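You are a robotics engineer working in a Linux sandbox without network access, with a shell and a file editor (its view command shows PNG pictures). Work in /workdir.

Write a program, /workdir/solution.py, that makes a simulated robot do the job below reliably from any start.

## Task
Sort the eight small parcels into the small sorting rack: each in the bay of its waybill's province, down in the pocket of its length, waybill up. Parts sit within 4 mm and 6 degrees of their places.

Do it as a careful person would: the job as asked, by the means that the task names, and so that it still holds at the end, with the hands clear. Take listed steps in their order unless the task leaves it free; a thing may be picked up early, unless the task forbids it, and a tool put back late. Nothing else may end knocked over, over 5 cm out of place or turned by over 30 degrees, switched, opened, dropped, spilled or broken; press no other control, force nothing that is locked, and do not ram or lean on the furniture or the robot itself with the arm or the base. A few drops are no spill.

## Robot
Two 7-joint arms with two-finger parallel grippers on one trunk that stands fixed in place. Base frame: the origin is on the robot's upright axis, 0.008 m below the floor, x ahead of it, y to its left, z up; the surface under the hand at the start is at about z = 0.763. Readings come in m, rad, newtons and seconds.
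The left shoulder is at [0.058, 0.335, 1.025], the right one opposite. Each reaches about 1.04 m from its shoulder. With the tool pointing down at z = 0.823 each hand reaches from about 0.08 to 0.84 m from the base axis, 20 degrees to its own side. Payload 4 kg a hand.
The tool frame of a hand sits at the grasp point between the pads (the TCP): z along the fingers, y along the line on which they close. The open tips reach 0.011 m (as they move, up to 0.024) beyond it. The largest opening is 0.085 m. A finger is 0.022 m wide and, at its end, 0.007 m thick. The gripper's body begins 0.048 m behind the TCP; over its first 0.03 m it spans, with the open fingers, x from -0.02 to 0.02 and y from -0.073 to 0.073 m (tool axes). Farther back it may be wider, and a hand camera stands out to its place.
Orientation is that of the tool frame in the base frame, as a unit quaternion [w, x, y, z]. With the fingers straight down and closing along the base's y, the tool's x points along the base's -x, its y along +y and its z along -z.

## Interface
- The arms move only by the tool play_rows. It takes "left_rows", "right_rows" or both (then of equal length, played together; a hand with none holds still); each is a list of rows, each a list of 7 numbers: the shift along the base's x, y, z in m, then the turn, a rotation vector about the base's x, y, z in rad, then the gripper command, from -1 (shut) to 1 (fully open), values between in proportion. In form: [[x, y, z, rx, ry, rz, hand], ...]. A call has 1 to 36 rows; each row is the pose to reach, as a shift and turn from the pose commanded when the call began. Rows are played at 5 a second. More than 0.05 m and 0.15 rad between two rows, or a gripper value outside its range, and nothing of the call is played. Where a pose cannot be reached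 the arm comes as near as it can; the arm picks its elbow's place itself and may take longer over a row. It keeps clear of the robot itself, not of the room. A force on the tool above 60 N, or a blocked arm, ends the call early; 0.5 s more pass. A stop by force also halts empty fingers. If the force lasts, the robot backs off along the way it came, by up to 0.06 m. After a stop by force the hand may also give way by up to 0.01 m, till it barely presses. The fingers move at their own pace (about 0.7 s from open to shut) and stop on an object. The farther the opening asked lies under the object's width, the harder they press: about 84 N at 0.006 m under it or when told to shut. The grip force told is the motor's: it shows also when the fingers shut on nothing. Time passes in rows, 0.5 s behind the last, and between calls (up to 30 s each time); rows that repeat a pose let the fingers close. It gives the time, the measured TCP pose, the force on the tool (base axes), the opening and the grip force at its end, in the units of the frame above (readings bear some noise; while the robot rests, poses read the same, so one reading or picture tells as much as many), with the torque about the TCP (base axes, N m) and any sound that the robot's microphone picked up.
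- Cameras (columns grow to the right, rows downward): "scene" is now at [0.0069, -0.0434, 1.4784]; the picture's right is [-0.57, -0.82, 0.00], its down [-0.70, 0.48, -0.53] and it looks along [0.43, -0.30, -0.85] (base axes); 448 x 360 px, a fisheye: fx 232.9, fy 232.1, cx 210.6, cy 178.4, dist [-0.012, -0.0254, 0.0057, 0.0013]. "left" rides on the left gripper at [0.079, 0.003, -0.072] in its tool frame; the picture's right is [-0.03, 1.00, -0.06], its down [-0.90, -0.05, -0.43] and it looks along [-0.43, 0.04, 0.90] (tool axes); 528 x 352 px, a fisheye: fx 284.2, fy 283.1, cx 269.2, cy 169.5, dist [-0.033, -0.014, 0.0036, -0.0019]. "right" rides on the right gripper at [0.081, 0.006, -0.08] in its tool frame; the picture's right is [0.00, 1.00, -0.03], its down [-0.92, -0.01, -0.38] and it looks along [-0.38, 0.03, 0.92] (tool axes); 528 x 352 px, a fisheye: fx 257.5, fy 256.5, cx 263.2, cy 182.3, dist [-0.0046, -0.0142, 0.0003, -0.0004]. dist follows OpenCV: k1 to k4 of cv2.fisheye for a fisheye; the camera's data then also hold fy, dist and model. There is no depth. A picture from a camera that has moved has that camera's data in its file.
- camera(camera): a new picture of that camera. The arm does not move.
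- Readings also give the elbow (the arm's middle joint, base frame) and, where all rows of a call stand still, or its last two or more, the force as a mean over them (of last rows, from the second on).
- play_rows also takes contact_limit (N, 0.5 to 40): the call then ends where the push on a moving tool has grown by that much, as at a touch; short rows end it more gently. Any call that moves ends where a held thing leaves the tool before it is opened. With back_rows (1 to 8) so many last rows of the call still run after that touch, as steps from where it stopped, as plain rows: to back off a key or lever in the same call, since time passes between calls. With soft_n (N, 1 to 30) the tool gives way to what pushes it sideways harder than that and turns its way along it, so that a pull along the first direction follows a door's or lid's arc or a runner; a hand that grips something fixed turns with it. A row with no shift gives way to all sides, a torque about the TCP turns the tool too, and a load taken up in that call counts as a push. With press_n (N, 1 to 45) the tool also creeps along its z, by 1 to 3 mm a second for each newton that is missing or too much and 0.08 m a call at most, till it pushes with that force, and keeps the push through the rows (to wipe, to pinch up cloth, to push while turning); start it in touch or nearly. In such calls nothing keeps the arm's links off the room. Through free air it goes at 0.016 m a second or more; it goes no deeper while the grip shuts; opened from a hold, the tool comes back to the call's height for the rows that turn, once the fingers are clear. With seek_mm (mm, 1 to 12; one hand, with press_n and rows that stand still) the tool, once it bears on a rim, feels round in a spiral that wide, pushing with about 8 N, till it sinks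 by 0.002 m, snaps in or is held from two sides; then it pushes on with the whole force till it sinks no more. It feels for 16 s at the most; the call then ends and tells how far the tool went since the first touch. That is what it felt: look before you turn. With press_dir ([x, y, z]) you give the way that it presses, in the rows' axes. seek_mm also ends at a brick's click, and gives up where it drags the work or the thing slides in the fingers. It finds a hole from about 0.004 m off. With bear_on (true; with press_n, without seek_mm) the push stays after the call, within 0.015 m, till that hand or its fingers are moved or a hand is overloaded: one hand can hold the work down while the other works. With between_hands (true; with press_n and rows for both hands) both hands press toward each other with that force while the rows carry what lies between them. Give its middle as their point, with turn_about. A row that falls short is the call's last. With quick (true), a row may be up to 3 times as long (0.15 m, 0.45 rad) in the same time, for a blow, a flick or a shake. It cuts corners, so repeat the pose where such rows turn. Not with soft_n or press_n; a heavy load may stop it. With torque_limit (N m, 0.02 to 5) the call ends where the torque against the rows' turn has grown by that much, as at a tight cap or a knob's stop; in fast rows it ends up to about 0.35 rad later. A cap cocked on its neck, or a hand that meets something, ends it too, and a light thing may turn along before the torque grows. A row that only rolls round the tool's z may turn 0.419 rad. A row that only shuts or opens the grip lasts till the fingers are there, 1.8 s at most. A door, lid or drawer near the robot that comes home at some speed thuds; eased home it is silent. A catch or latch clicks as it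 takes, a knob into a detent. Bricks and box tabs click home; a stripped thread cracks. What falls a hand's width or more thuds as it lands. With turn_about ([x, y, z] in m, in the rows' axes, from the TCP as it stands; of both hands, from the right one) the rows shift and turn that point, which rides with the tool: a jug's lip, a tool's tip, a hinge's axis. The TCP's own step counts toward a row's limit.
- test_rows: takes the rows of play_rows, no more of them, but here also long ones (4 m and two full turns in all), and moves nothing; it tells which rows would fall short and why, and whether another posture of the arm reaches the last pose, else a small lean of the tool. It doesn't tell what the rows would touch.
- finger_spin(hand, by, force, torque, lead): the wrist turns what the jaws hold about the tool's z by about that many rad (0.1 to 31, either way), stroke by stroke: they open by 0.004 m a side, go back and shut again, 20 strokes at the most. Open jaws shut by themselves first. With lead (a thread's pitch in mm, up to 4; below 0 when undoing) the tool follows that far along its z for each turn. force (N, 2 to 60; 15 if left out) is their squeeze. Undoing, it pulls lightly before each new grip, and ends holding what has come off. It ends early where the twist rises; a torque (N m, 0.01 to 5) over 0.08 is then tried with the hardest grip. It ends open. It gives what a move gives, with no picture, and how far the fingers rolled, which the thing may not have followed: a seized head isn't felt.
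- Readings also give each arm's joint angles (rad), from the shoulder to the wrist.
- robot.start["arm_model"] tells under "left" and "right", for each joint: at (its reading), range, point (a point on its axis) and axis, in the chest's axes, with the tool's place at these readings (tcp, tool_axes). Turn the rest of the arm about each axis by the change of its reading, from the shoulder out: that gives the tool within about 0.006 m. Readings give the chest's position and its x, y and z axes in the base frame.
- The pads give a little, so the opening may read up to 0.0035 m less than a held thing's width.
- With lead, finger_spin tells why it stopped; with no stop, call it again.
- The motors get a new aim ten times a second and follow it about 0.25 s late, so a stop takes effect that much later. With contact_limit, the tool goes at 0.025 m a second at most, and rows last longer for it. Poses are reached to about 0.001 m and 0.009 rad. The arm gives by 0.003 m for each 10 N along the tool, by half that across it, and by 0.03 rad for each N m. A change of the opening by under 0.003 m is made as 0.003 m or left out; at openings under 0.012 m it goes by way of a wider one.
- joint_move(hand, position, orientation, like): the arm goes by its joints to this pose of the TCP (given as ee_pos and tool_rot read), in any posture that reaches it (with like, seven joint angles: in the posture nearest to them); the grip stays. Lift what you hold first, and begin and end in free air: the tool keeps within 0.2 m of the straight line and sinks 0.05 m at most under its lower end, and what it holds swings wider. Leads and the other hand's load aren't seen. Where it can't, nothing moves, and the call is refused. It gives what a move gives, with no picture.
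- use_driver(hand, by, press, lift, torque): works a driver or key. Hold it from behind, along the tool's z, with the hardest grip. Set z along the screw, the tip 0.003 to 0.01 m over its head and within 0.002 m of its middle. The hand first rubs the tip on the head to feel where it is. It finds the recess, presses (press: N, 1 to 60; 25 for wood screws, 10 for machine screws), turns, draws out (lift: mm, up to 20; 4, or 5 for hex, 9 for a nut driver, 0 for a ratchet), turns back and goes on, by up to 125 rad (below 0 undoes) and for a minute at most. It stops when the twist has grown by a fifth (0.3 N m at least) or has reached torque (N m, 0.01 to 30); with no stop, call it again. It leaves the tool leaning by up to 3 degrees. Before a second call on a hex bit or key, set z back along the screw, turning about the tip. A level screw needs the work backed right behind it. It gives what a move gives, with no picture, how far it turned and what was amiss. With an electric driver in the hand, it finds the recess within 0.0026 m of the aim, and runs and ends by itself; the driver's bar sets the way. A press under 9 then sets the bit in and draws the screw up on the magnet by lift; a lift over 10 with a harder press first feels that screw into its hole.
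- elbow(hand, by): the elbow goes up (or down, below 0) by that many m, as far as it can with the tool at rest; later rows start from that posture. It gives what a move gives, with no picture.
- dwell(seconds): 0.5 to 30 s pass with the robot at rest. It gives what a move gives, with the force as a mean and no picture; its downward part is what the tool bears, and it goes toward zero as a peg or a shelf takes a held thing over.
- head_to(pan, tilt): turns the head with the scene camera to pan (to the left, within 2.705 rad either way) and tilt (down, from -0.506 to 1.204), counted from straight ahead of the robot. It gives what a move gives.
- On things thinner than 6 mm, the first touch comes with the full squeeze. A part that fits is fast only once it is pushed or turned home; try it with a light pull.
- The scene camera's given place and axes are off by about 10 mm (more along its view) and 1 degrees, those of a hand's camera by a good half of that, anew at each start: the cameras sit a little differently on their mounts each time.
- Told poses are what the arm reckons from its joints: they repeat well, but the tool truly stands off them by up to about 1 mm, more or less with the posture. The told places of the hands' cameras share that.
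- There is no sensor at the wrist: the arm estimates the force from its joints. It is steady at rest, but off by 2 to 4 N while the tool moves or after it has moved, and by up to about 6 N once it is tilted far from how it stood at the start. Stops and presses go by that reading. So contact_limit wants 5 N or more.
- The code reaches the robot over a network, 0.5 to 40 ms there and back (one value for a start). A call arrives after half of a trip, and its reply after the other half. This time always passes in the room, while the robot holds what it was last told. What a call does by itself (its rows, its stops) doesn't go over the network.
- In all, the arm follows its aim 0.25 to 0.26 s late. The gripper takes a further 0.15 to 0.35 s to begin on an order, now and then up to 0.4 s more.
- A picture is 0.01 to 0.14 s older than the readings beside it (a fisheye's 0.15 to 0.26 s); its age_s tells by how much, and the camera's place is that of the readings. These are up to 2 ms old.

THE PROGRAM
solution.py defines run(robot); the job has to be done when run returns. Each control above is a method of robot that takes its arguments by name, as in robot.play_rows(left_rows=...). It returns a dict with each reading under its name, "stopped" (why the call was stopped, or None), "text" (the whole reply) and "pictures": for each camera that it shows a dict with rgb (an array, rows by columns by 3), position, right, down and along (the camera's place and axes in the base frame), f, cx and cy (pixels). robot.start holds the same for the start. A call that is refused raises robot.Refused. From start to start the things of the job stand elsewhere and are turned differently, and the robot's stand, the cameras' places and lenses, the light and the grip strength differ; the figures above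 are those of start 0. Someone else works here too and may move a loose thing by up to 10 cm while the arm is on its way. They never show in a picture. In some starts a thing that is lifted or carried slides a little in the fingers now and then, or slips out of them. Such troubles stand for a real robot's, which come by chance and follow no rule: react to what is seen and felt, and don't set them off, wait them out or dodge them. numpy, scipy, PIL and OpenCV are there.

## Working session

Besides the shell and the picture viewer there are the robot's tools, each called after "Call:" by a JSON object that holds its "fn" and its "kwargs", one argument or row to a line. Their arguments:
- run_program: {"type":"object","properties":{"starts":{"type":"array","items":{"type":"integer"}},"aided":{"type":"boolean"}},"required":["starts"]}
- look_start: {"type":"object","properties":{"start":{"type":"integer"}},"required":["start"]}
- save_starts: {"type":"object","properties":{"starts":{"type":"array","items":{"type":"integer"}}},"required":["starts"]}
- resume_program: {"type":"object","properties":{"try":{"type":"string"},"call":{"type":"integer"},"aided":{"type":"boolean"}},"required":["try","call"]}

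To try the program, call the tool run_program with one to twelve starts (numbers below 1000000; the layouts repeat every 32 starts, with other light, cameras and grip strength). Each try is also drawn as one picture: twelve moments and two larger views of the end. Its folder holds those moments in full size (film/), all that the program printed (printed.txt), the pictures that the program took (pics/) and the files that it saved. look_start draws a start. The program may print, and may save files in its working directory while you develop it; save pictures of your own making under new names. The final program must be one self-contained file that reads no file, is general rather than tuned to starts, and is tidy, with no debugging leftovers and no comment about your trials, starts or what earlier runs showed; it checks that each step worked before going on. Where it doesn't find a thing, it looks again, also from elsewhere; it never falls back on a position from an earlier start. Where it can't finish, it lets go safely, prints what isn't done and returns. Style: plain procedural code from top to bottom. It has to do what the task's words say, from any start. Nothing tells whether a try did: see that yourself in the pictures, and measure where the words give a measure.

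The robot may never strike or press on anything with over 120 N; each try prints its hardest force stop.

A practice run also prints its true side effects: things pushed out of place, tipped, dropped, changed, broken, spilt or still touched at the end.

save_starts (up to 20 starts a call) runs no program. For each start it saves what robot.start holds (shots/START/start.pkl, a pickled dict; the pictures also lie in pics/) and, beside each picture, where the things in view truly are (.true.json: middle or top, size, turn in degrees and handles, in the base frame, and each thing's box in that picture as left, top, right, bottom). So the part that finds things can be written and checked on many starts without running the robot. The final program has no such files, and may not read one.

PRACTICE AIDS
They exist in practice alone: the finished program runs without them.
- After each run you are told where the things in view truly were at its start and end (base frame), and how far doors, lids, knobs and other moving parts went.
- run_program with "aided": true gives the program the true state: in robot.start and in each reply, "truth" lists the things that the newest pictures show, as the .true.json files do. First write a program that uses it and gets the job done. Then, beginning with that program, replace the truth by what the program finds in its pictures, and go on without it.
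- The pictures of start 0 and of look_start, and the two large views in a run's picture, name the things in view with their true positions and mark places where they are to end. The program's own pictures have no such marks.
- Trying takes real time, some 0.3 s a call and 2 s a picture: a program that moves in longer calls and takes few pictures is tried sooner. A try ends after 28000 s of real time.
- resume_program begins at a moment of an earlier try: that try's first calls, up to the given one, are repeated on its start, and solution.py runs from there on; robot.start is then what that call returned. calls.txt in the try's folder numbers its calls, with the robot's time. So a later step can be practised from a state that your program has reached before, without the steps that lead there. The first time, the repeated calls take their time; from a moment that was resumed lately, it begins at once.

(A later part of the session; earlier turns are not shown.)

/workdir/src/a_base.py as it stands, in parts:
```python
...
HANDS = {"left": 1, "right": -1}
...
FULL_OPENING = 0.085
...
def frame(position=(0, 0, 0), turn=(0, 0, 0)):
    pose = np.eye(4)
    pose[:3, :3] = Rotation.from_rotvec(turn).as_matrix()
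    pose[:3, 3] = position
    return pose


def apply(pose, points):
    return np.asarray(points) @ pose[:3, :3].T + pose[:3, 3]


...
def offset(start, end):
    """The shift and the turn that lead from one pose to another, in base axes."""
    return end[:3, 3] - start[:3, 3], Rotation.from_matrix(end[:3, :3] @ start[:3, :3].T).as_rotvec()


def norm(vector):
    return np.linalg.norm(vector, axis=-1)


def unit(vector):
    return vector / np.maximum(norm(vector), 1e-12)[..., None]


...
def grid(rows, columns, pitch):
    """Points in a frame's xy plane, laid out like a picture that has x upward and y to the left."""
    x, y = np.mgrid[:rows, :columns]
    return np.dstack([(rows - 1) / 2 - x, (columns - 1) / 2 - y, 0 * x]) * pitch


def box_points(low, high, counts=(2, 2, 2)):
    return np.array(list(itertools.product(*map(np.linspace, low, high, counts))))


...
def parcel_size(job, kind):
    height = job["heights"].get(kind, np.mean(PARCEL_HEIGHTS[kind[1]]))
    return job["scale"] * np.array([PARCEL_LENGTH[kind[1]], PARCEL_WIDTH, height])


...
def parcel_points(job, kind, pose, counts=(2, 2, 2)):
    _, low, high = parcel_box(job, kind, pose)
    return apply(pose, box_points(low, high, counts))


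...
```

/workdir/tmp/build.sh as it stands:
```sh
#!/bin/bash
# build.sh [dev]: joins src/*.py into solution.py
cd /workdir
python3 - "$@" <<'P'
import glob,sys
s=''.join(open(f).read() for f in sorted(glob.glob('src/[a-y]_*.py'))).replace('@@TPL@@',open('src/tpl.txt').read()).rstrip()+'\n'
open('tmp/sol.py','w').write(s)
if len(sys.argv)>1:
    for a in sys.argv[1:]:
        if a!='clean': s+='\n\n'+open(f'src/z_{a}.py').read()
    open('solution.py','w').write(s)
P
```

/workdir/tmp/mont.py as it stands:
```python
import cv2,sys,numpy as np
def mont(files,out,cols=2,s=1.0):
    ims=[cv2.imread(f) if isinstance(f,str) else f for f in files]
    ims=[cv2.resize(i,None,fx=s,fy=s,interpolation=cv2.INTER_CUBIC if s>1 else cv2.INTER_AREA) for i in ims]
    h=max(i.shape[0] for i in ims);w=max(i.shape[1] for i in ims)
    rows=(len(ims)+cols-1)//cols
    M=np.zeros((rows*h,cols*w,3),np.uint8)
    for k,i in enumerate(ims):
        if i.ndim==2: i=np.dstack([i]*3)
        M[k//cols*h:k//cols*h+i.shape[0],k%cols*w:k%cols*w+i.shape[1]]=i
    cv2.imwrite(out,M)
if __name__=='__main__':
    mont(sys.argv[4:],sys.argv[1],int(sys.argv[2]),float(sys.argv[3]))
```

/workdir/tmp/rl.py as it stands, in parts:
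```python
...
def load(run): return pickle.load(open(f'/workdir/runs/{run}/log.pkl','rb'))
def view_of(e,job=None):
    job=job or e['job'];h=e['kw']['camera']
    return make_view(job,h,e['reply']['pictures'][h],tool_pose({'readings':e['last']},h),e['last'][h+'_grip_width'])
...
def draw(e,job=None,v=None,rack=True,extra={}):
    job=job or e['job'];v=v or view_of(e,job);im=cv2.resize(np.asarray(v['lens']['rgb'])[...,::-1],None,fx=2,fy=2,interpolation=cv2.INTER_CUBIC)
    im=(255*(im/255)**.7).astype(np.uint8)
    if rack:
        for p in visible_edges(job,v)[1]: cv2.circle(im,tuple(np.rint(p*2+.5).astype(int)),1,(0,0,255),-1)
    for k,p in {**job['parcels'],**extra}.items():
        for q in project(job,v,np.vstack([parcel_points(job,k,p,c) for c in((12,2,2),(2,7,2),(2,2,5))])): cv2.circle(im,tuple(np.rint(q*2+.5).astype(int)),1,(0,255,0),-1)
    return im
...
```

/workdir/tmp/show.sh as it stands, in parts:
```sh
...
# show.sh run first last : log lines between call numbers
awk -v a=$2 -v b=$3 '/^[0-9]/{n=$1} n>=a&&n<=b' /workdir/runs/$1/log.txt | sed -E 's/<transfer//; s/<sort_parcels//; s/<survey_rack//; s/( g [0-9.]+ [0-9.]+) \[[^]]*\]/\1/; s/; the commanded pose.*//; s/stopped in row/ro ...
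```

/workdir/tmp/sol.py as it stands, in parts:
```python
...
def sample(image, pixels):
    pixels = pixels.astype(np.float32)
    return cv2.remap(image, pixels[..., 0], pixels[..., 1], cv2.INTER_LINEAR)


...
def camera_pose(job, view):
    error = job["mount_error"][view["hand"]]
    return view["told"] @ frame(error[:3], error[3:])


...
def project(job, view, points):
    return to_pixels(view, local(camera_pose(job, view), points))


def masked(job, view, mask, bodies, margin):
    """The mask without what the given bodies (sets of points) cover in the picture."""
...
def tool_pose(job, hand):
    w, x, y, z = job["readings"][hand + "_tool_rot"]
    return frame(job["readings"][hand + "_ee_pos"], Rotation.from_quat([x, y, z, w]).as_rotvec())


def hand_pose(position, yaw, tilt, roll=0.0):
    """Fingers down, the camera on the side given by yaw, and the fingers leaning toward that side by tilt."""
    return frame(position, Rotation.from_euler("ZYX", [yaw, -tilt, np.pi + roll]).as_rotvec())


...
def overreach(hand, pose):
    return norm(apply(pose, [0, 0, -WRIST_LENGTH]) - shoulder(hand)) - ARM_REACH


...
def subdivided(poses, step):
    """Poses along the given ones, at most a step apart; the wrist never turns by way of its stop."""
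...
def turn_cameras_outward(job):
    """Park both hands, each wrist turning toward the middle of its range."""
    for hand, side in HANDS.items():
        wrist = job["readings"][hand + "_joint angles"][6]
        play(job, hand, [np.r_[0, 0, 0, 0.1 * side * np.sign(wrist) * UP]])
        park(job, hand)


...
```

View /workdir/tmp/b.png

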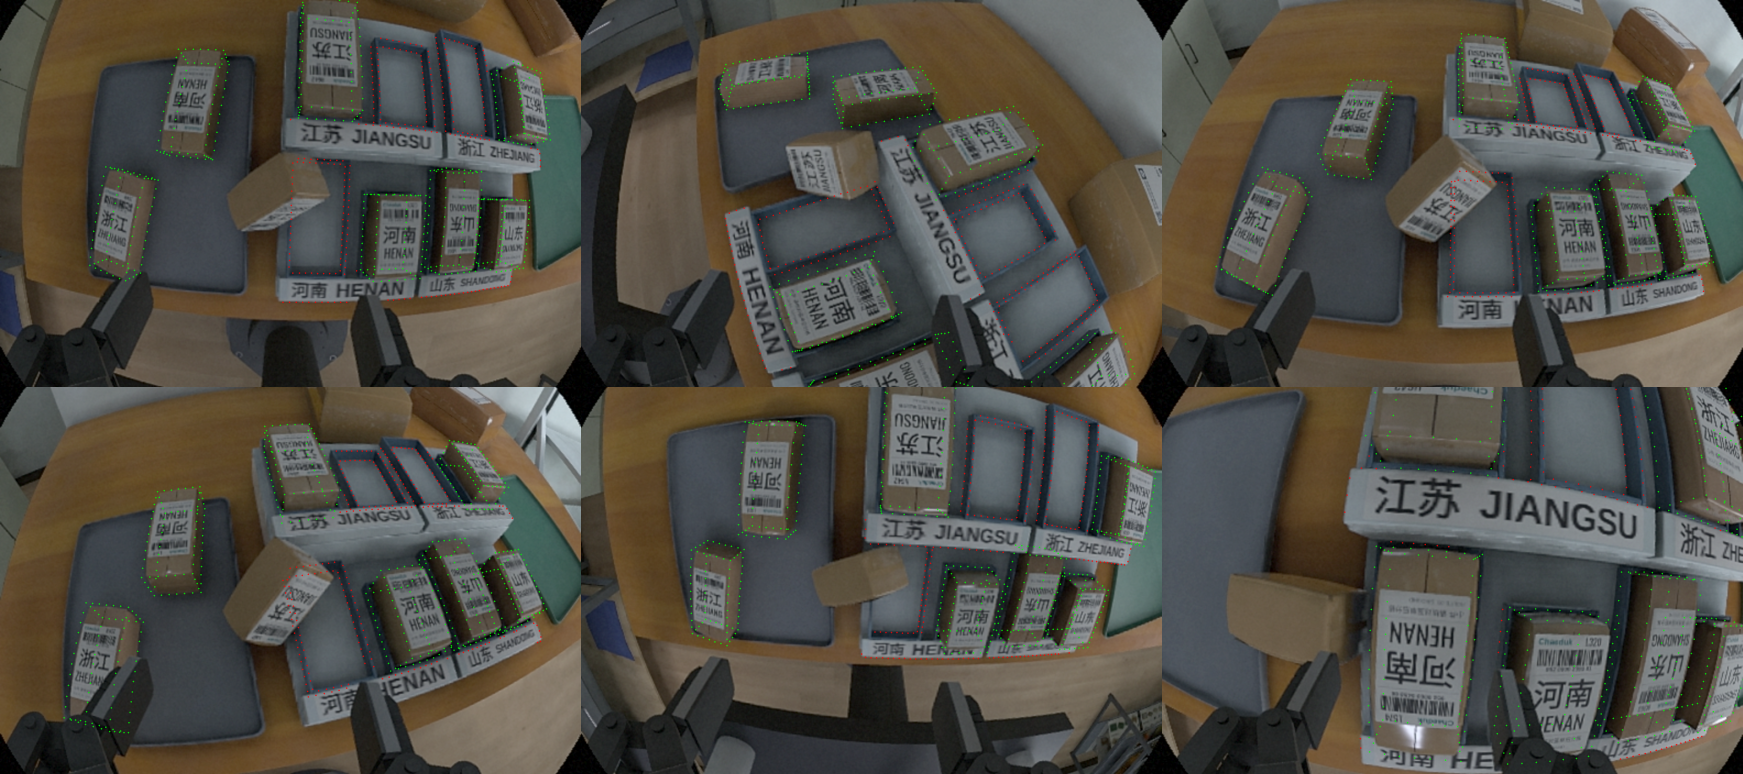

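```bash
cd /workdir/tmp && cat > ce.py <<'E'
from rl import *
def carton_evidence(job, views):
    colours, cartons, free = [], [], []
    for view in views:
        red, green, blue = np.log(view["rgb"] + 4).transpose(2, 0, 1)
        bins = np.dstack([(blue - red + 2.2) * 20, (2 * green - red - blue + 0.4) * 25, (red-2) * 6])
        colours.append(np.ravel_multi_index(bins.astype(int).transpose(2,0,1), (64, 40, 24), mode="clip"))
        parcels = [parcel_points(job, kind, pose, (5, 3, 2)) for kind, pose in job["parcels"].items()]
        free.append(masked(job, view, view["clear"], parcels, 2))
        cartons.append(cv2.erode(view["clear"] - free[-1], np.ones((9, 9))))
    from scipy.ndimage import gaussian_filter
    inside, outside = [gaussian_filter(np.bincount(np.ravel(colours), np.ravel(mask), 64*40*24).reshape(64,40,24) / np.sum(mask), 1).ravel() for mask in (cartons, free)]
    odds = ((inside - outside) / (inside + outside + 1e-5)).astype(np.float32)
    return [odds[c] * f for c, f in zip(colours, free)]
if __name__=='__main__':
    L=load(sys.argv[1]);ns=[int(a) for a in sys.argv[2:]]
    job=L[ns[-1]]['job'];views=[view_of(L[n],job) for n in ns]
    ev=carton_evidence(job,views)
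    ims=[]
    for n,v,e in zip(ns,views,ev):
        ims+=[cv2.resize(draw(L[n],job,v,False),None,fx=.5,fy=.5,interpolation=cv2.INTER_AREA),(127+127*e).astype(np.uint8)]
    mont(ims,'a.png',4,0.8)
E
python3 ce.py 012_start8 146 148 150 154
```

```text
(no output)
```

View /workdir/tmp/a.png

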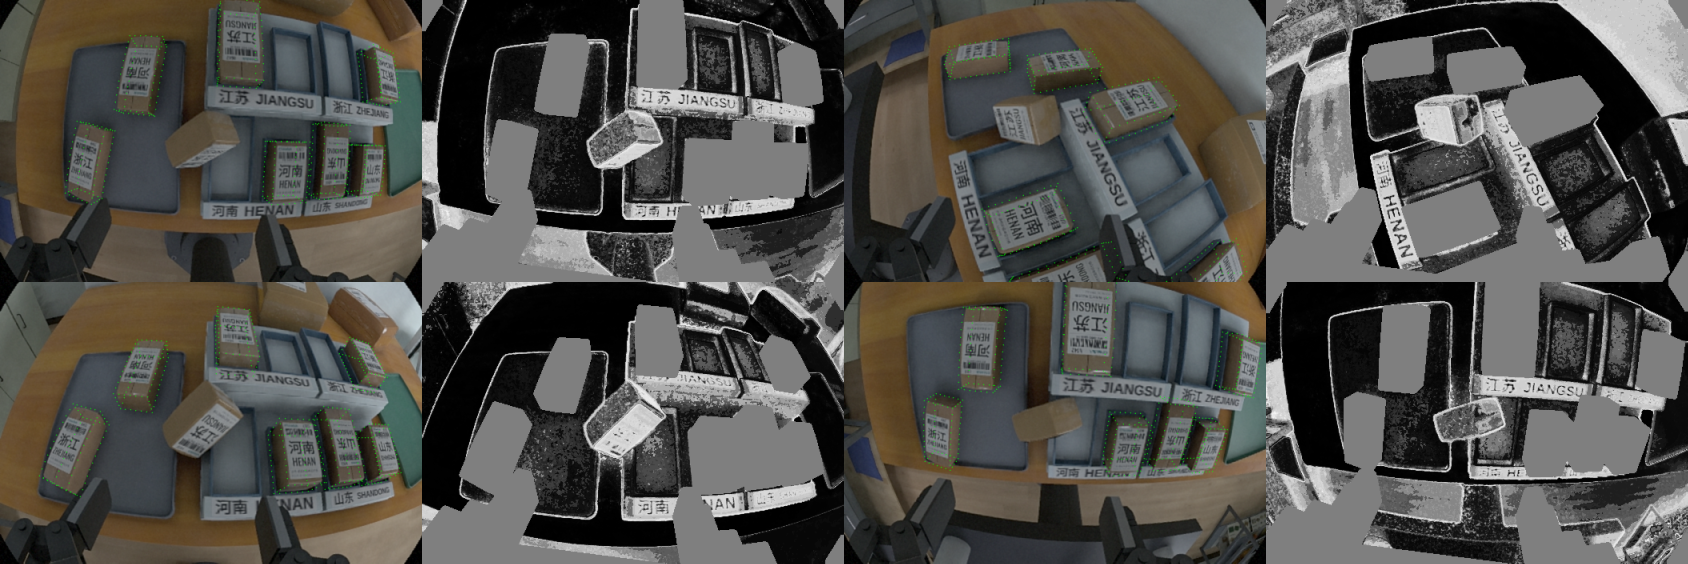

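```bash
cd /workdir/tmp && cat > ce2.py <<'E'
from rl import *
import os
ims=[]
for r in sorted(os.listdir('../runs')):
    if not os.path.exists(f'../runs/{r}/log.pkl') or not (r.startswith('021') or r.startswith('012')): continue
    L=load(r)
    es=[e for e in L if e['name']=='camera' and 'look_at_trays' in e['chain']][:2]
    job=L[es[1]['n']+1]['job'];card=[];table=[];paper=[]
    for e in es:
        v=view_of(e,job);cam=camera_pose(job,v)[:3,3]
        for k,p in job['parcels'].items():
            if norm(p[:3,3]-cam)>0.42: continue
            s=parcel_size(job,k)
            for ax,sg in itertools.product((0,1),(1,-1)):
                lo=s*[-.35,-.35,-.6];hi=s*[.35,.35,-.15];lo[ax]=hi[ax]=sg*s[ax]/2
                pts=apply(p,box_points(lo,hi,(5,5,5)))
                if unit(cam-pts.mean(0))@p[:3,ax]*sg>.3: card.append(np.median(sample(v['tint'],project(job,v,pts)[None])))
            paper.append(np.median(sample(v['tint'],project(job,v,apply(p,grid(20,20,.001))))))
        pts=apply(job['rack'],job['scale']*np.vstack([box_points((-.175,-.15,0),(-.168,.15,0),(2,30,1)),box_points((-.15,-.175,0),(.15,.175,0),(30,2,1))]))
        px=project(job,v,pts)[None];t=sample(v['tint'],px)[sample(v['clear'],px)>.99];table+=list(t[t<-.4])
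    print(r,'paper %.2f'%np.median(paper),'card',np.percentile(card,[0,25,50,75,100]).round(2).tolist(),'table',np.percentile(table,[25,50,75,90]).round(2).tolist())
    ims.append(np.clip(255+130*v['tint']-40,0,255).astype(np.uint8))
mont([cv2.applyColorMap(i,cv2.COLORMAP_JET) for i in ims[:12]],'a.png',4,0.75)
E
python3 ce2.py
```

```text
012_start15 paper -0.01 card [-0.89, -0.89, -0.89, -0.89, -0.89] table [-2.68, -2.5, -0.64, -0.55]Traceback (most recent call last):
  File "/workdir/tmp/ce2.py", line 21, in <module>
    print(r,'paper %.2f'%np.median(paper),'card',np.percentile(card,[0,25,50,75,100]).round(2).tolist(),'table',np.percentile(table,[25,50,75,90]).round(2).tolist())
                                                 ~~~~~~~~~~~~~^^^^^^^^^^^^^^^^^^^^^^^
    return _quantile_unchecked(
        a, q, axis, out, overwrite_input, method, keepdims, weights)
    return _ureduce(a,
                    func=_quantile_ureduce_func,
    ...<5 lines>...
                    overwrite_input=overwrite_input,
                    method=method)
    r = func(a, **kwargs)
    result = _quantile(arr,
                       quantiles=q,
    ...<2 lines>...
                       out=out,
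                       weights=wgt)
    slices_having_nans = np.isnan(arr[-1, ...])
                                  ~~~^^^^^^^^^
IndexError: index -1 is out of bounds for axis 0 with size 0
```

View /workdir/tmp/a.png

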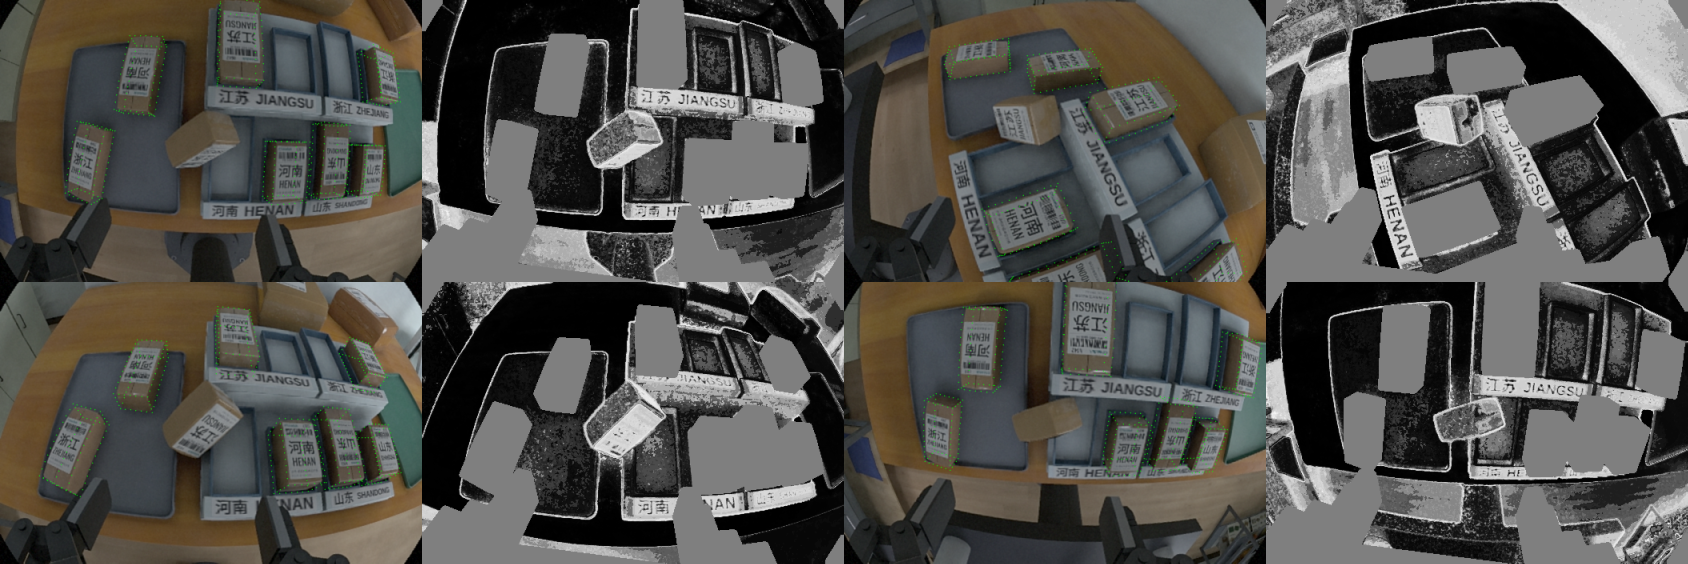

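```bash
cd /workdir/tmp && sed -i "s/    job=L\[es\[1\]\['n'\]+1\]\['job'\];/    job=L[es[1]['n']+1]['job'];es=[e for e in L if e['name']=='camera' and 'survey_rack' in e['chain']][1:6];/; s/>0.42: continue/>0.55: continue/" ce2.py && python3 - <<'E'
s=open('/workdir/tmp/ce2.py').read()
s=s.replace("*sg>.3: card","*sg>.3 and sample(v['clear'],project(job,v,pts)[None]).min()>.99: card").replace("[0,25,50,75,100]","[3,25,50,75]").replace("[25,50,75,90]","[10,25,50,75]")
open('/workdir/tmp/ce2.py','w').write(s)
E
python3 ce2.py 2>&1 | tail -20
```

```text
012_start15 paper -0.00 card [-1.44, -1.03, -0.93, -0.91] table [-2.62, -2.48, -2.21, -1.66]
012_start2 paper 0.00 card [-0.72, -0.62, -0.57, -0.5] table [-1.9, -1.79, -1.64, -1.49]
012_start5 paper -0.01 card [-0.96, -0.9, -0.75, -0.71] table [-2.69, -2.63, -2.5, -2.28]
012_start6 paper 0.00 card [-0.75, -0.66, -0.61, -0.58] table [-2.49, -2.29, -1.99, -1.67]
012_start8 paper -0.04 card [-0.65, -0.62, -0.59, -0.57] table [-1.18, -1.12, -1.07, -1.0]
012_start9 paper -0.07 card [-0.92, -0.81, -0.79, -0.77] table [-1.51, -1.43, -1.31, -0.95]
021_start12 paper -0.11 card [-1.13, -1.06, -0.95, -0.85] table [-2.98, -2.91, -2.82, -2.07]
021_start13 paper 0.02 card [-0.76, -0.69, -0.64, -0.58] table [-1.62, -1.52, -1.42, -1.26]
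021_start14 paper -0.10 card [-1.14, -1.01, -0.94, -0.88] table [-1.24, -1.19, -1.13, -1.04]
021_start16 paper -0.12 card [-1.01, -0.83, -0.8, -0.75] table [-2.95, -2.79, -2.6, -2.29]
021_start17 paper -0.01 card [-1.04, -0.74, -0.68, -0.63] table [-2.94, -2.83, -2.72, -2.58]
021_start18 paper -0.00 card [-0.88, -0.78, -0.73, -0.68] table [-1.21, -1.13, -1.05, -0.97]
021_start19 paper -0.10 card [-1.21, -1.02, -0.94, -0.92] table [-2.27, -2.11, -1.9, -1.67]
021_start2 paper 0.00 card [-0.72, -0.61, -0.56, -0.52] table [-1.93, -1.77, -1.61, -1.48]
021_start21 paper -0.09 card [-1.03, -0.87, -0.82, -0.75] table [-2.8, -2.68, -2.52, -2.2]
021_start6 paper 0.00 card [-0.74, -0.66, -0.62, -0.58] table [-2.47, -2.26, -1.92, -1.65]
```

View /workdir/tmp/a.png

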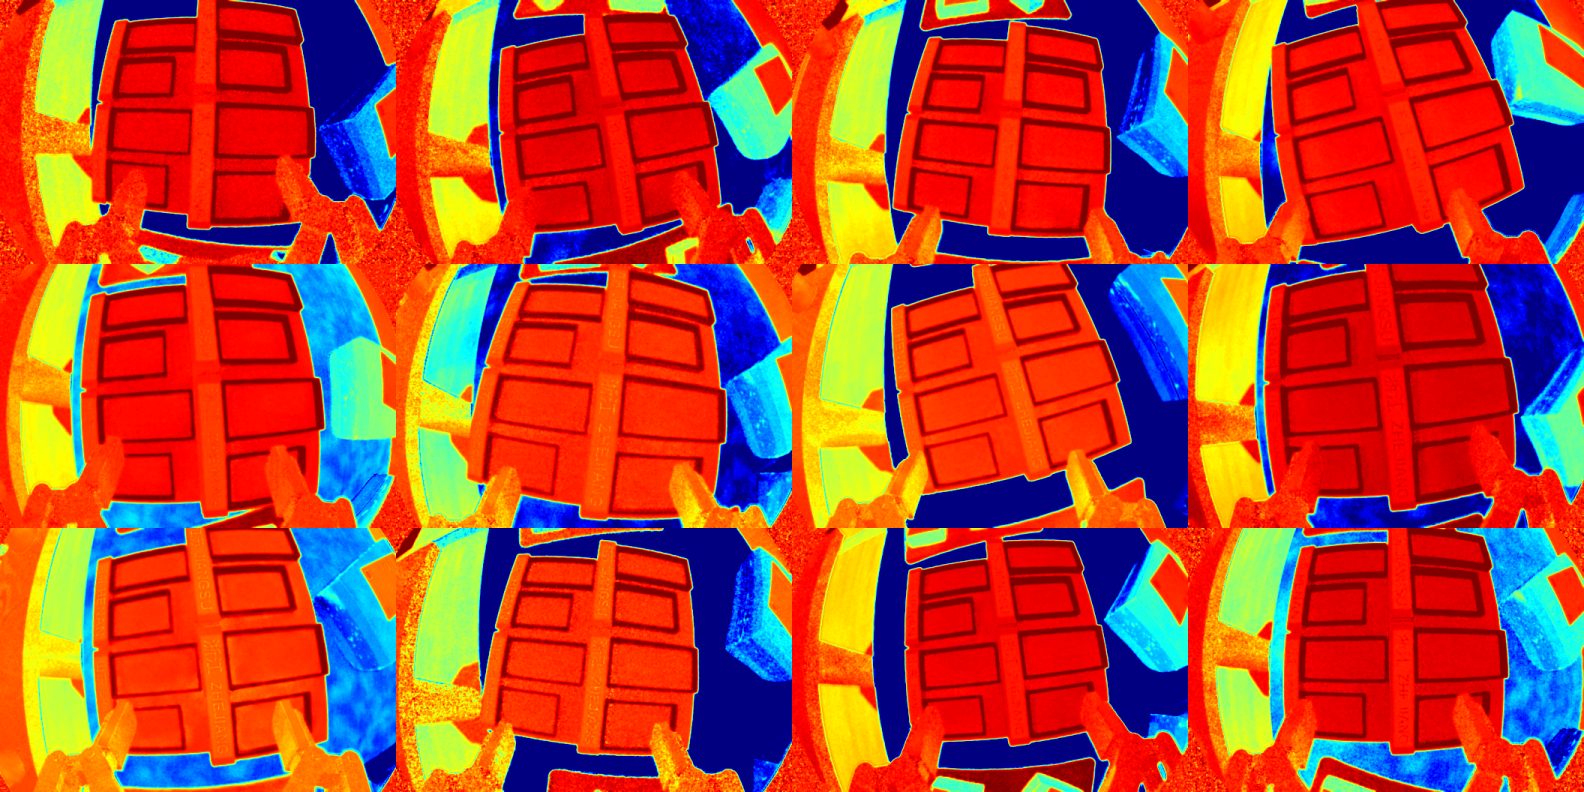

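```bash
cd /workdir && for r in 012_start8 012_start15 021_start12; do echo == $r; grep -B1 -A0 "left the tool" runs/$r/log.txt | sed -E 's/( g [0-9.]+ [0-9.]+) \[[^]]*\]/\1/; s/; the commanded pose.*//; s/  +/ /g' | cut -c1-200; done; cd tmp; python3 - <<'E'
from rl import *
for r in ('012_start8','012_start15','021_start12'):
    L=load(r)
    for e in L[1:]:
        if e['name']=='play_rows' and e['reply']['stopped'] and 'left the' in e['reply']['stopped']:
            h='left' if 'left_rows' in e['kw'] else 'right'
            print(r,e['n'],len(e['kw'][h+'_rows']),[round(x[2]*1e3) for x in e['kw'][h+'_rows']], [l for l in e['reply']['text'].split('\n') if 'sound' in l or 'heard' in l])
    print([ (t['name'],np.round(t['centre'],3).tolist(),np.round(t['size'],3).tolist(),t['yaw']) for t in L[0]['reply']['truth'] if 'parcel' not in t['name']])
print(L[0]['reply']['truth'][1])
E
```

```text
== 012_start8
 note_parcels ['HENl', 'JIAs']
139 273.7 l set_opening<grip_parcel<transfer [490.8 175.1 799.1] [-45.4 20.1 0.2] F [-0.2, 0.4, 2.5] g 0.0559 5.7 STOP stopped in row 3 (left hand): the held thing left the tool
--
141 276.4 l set_opening<grip_parcel<transfer [490.9 175. 799.2] [-45.4 20.1 0.2] F [0.0, 0.4, 2.2] g 0.0559 9.1 
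142 279.4 l move<put_in_pocket<transfer [568.3 78.8 919.2] [-23.6 20. 0.1] F [-0.5, 3.0, 0.0] g 0.0536 0.1 STOP stopped in row 13 (left hand): the held thing left the tool
== 012_start15
 note_parcels ['ZHEl', 'JIAs']
50 120.4 r set_opening<grip_parcel<transfer [ 719.8 -394.5 804.9] [62.5 20.1 -0.2] F [0.6, -0.2, -0.6] g 0.0564 0.4 STOP stopped in row 3 (right hand): the held thing left the tool
--
103 202.9 l set_opening<grip_parcel<transfer [740.7 318.2 807.7] [ 8.6 28.7 0.5] F [0.4, 1.2, 1.7] g 0.0544 11.9 
104 204.2 l move<put_in_pocket<transfer [740.8 311.2 882.8] [ 8.1 28.9 0.4] F [-0.5, 2.1, 0.4] g 0.0516 0.1 STOP stopped in row 5 (left hand): the held thing left the tool
== 021_start12
104 215.6 r set_opening<close_on<grip_parcel<transfer [ 746. -323.5 795.7] [-24.4 20.2 -0. ] F [0.5, -0.5, 2.1] g 0.0488 9.9 
105 217.2 r move<put_in_pocket<transfer [ 735.7 -285.5 863.7] [-21. 20.1 0.1] F [0.1, -0.1, 0.2] g 0.0451 0.1 STOP stopped in row 7 (right hand): the held thing left the tool
012_start8 139 3 [0, 0, 0] []
012_start8 142 23 [25, 50, 75, 75, 75, 75, 75, 95, 95, 108, 121, 121, 121, 121, 121, 121, 121, 121, 121, 121, 100, 100, 100] []
[('grey post tray', [0.548, 0.233, 0.758], [0.227, 0.298, 0.014], -86.0), ('small sorting rack', [0.586, -0.087, 0.791], [0.345, 0.334, 0.08], -87.0)]
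012_start15 50 3 [0, 0, 0] []
012_start15 104 26 [25, 50, 75, 75, 75, 75, 75, 75, 75, 75, 75, 75, 75, 95, 95, 95, 95, 95, 110, 125, 125, 125, 125, 125, 125, 125] []
[('small sorting rack', [0.625, -0.078, 0.798], [0.341, 0.331, 0.079], -102.0)]
021_start12 105 25 [23, 45, 68, 68, 68, 68, 68, 68, 68, 68, 68, 68, 68, 86, 86, 86, 86, 86, 86, 86, 86, 86, 91, 91, 91] []
[('grey post tray', [0.674, -0.274, 0.753], [0.228, 0.311, 0.015], 100.0), ('green post tray', [0.582, 0.401, 0.753], [0.228, 0.311, 0.015], 88.0), ('small sorting rack', [0.586, 0.054, 0.781], [0.303, 0.294, 0.07], -80.0)]
{'name': 'short small parcel', 'centre': [0.736, -0.196, 0.772], 'size': [0.049, 0.081, 0.044], 'yaw': -97.0, 'tilt': 0, 'foot_top_z': [0.75, 0.794]}
```

```bash
cd /workdir && cat > src/z_reach.py <<'E'
def run(robot):
    job = {"robot": robot, "readings": dict(robot.start), "opening": dict.fromkeys(HANDS, FULL_OPENING),
           "rack": frame((0.6, 0, 0.755))}
    f = open("reach.txt", "w")
    print([np.round(j["range"], 2).tolist() for j in (robot.start["arm_model"]["left"]["joints"] if "joints" in robot.start["arm_model"]["left"] else [])] or robot.start["arm_model"]["left"], file=f)
    turn_cameras_outward(job)
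    for hand, side in HANDS.items():
        for tilt in (-0.85, -0.6, -0.35, 0.75, 1.2):
            for yaw in np.radians(np.arange(-150, 151, 30)):
                start = tool_pose(job, hand)
                poses = subdivided([start, hand_pose((0.58, side * 0.35, 0.95), yaw, tilt), hand_pose((0.58, side * 0.35, 0.83), yaw, tilt)], 0.05)[1:]
                try:
                    r = robot.test_rows(**{hand + "_rows": [[*np.ravel(offset(start, p)).tolist(), 1] for p in poses]})
                    print(hand, tilt, round(np.degrees(yaw)), round(overreach(hand, poses[-1]), 3), len(poses), {k: v for k, v in r.items() if k != "pictures"}, file=f, flush=True)
                except robot.Refused as e:
                    print(hand, tilt, round(np.degrees(yaw)), "refused", e, file=f)
E
tmp/build.sh reach
```

```text
(no output)
```

Call:
{"fn": "run_program", "kwargs": {
  "starts": [0],
  "aided": true
}}

```text
start 0: the program ran to its end; ended at 22 s after 116 calls; force stops 0; side effects: none; picture: runs/022_start0/film.png
truly, at the start (base frame, m): long small parcel middle [0.619, 0.13, 0.788], turned 93.0 degrees; short small parcel middle [0.578, -0.559, 0.792], turned -131.0 degrees; short small parcel middle [0.761, 0.123, 0.79], turned -140.0 degrees; long small parcel middle [0.604, -0.444, 0.786], turned 99.0 degrees; short small parcel middle [0.755, -0.476, 0.793], turned -169.0 degrees; long small parcel middle [0.731, -0.57, 0.787], turned 101.0 degrees; long small parcel middle [0.761, 0.222, 0.79], turned -102.0 degrees; short small parcel middle [0.618, 0.261, 0.791], turned -87.0 degrees; small sorting rack middle [0.662, -0.158, 0.803], turned -92.0 degrees; green post tray middle [0.693, 0.175, 0.77], turned -104.0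 degrees; grey post tray middle [0.667, -0.514, 0.77], turned -97.0 degrees
truly, at the end (base frame, m): long small parcel middle [0.619, 0.13, 0.788], turned 93.0 degrees; short small parcel middle [0.578, -0.559, 0.792], turned -131.0 degrees; short small parcel middle [0.761, 0.123, 0.79], turned -140.0 degrees; long small parcel middle [0.604, -0.444, 0.786], turned 99.0 degrees; short small parcel middle [0.755, -0.476, 0.793], turned -169.0 degrees; long small parcel middle [0.731, -0.57, 0.787], turned 101.0 degrees; long small parcel middle [0.761, 0.222, 0.79], turned -102.0 degrees; short small parcel middle [0.618, 0.261, 0.791], turned -87.0 degrees; grey post tray middle [0.667, -0.514, 0.77], turned -97.0 degrees
```

```bash
cd /workdir && head -1 runs/022_start0/reach.txt | cut -c1-600; sed -n '2p;7p' runs/022_start0/reach.txt | cut -c1-700; python3 - <<'E'
import re,collections
rows=collections.defaultdict(list)
for l in list(open('/workdir/runs/022_start0/reach.txt'))[1:]:
    p=l.split()
    rows[p[0],p[1]].append(p[2]+':'+('X' if 'short' in l and 'no row' not in l else 'ok'))
for k,v in rows.items(): print(k,' '.join(v))
E
```

```text
{'at': [-0.48346, 0.55554, -1.19346, 1.40202, 0.51417, 1.52036, 2.46266], 'range': [[-3.05433, 3.05433], [-2.19911, 2.19911], [-3.05433, 3.05433], [0.03491, 2.53073], [-3.05433, 3.05433], [-2.04204, 2.04204], [-3.05433, 3.05433]], 'point': [[0.06, 0.33, -0.1284], [0.0575, 0.3348, 0.0], [0.1528, 0.392, 0.1787], [0.2476, 0.4391, 0.3606], [0.4064, 0.304, 0.3536], [0.4886, 0.2375, 0.3484], [0.4888, 0.2374, 0.181]], 'axis': [[0.0, 0.0, -1.0], [-0.4648, 0.8854, 0.0], [0.4669, 0.2451, 0.8496], [0.5281, 0.6934, -0.4902], [0.7777, -0.6268, -0.0488], [0.6276, 0.7786, 0.0011], [0.0019, -0.0002, -1.0]], '
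left -0.85 -150 -0.392 25 {'stopped': None, 'text': 'every row is in reach', 'every row is in reach': '', 'truth': [{'name': 'long small parcel', 'centre': [0.619, 0.13, 0.788], 'size': [0.056, 0.124, 0.043], 'yaw': 93.0, 'tilt': 0, 'foot_top_z': [0.767, 0.81]}, {'name': 'short small parcel', 'centre': [0.578, -0.559, 0.792], 'size': [0.056, 0.092, 0.05], 'yaw': -131.0, 'tilt': 0, 'foot_top_z': [0.767, 0.817]}, {'name': 'short small parcel', 'centre': [0.761, 0.123, 0.79], 'size': [0.056, 0.092, 0.045], 'yaw': -140.0, 'tilt': 0, 'foot_top_z': [0.767, 0.812]}, {'name': 'long small parcel', 'centre': [0.604, -0.444, 0.786], 'size': [0.056, 0.124, 0.039], 'yaw': 99.0, 'tilt': 0, 'foot_top_z': [
left -0.85 0 0.027 12 {'stopped': None, 'text': 'left hand would fall short: row 7, 8, 9, 10, 11, 12 (row 7: joint 6 at its end (1 is at the shoulder); short by 0.005 m and 0.017 rad; no clear posture reaches the last pose from here; it does with the tool turned by [0.244, -0.367, -0.279] rad about the base axes)', 'left hand would fall short': 'row 7, 8, 9, 10, 11, 12 (row 7: joint 6 at its end (1 is at the shoulder); short by 0.005 m and 0.017 rad; no clear posture reaches the last pose from here; it does with the tool turned by [0.244, -0.367, -0.279] rad about the base axes)', 'truth': [{'name': 'long small parcel', 'centre': [0.619, 0.13, 0.788], 'size': [0.056, 0.124, 0.043], 'yaw': 93
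('left', '-0.85') -150:X -120:X -90:X -60:X -30:X 0:X 30:X 60:X 90:X 120:X 150:X
('left', '-0.6') -150:X -120:X -90:X -60:X -30:X 0:X 30:X 60:X 90:X 120:X 150:X
('left', '-0.35') -150:X -120:X -90:X -60:X -30:X 0:X 30:X 60:X 90:X 120:X 150:X
('left', '0.75') -150:X -120:X -90:X -60:X -30:X 0:X 30:X 60:X 90:X 120:X 150:X
('left', '1.2') -150:X -120:X -90:X -60:X -30:X 0:X 30:X 60:X 90:X 120:X 150:X
('right', '-0.85') -150:X -120:X -90:X -60:X -30:X 0:X 30:X 60:X 90:X 120:X 150:X
('right', '-0.6') -150:X -120:X -90:X -60:X -30:X 0:X 30:X 60:X 90:X 120:X 150:X
('right', '-0.35') -150:X -120:X -90:X -60:X -30:X 0:X 30:X 60:X 90:X 120:X 150:X
('right', '0.75') -150:X -120:X -90:X -60:X -30:X 0:X 30:X 60:X 90:X 120:X 150:X
('right', '1.2') -150:X -120:X -90:X -60:X -30:X 0:X 30:X 60:X 90:X 120:X 150:X
```

```bash
cd /workdir && python3 - <<'E'
import re,collections
rows=collections.defaultdict(list)
for l in list(open('/workdir/runs/022_start0/reach.txt'))[1:]:
    p=l.split()
    m=re.search(r"\(row \d+: ([^(;]*)",l)
    rows[p[0],p[1]].append(p[2]+':'+('ok' if 'every row is in' in l else m.group(1).replace(' at its end ','').replace('joint ','j')[:14] if m else '?'))
for k,v in rows.items(): print(k,' '.join(v))
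E
```

```text
('left', '-0.85') -150:ok -120:ok -90:ok -60:ok -30:j6 0:j6 30:j6 60:ok 90:ok 120:ok 150:ok
('left', '-0.6') -150:ok -120:ok -90:ok -60:ok -30:ok 0:j6 30:ok 60:ok 90:ok 120:ok 150:ok
('left', '-0.35') -150:ok -120:ok -90:ok -60:ok -30:ok 0:ok 30:ok 60:ok 90:ok 120:ok 150:ok
('left', '0.75') -150:j6 -120:ok -90:ok -60:ok -30:ok 0:ok 30:ok 60:ok 90:ok 120:ok 150:j6
('left', '1.2') -150:j6 -120:j6 -90:ok -60:ok -30:ok 0:ok 30:ok 60:ok 90:ok 120:ok 150:j6
('right', '-0.85') -150:ok -120:ok -90:ok -60:ok -30:j6 0:j6 30:j6 60:ok 90:ok 120:ok 150:ok
('right', '-0.6') -150:ok -120:ok -90:ok -60:ok -30:ok 0:j6 30:ok 60:ok 90:ok 120:ok 150:ok
('right', '-0.35') -150:ok -120:ok -90:ok -60:ok -30:ok 0:ok 30:ok 60:ok 90:ok 120:ok 150:ok
('right', '0.75') -150:j6 -120:ok -90:ok -60:ok -30:ok 0:ok 30:ok 60:ok 90:ok 120:ok 150:j6
('right', '1.2') -150:j6 -120:ok -90:ok -60:ok -30:ok 0:j4 30:ok 60:ok 90:ok 120:j6 150:j6
```

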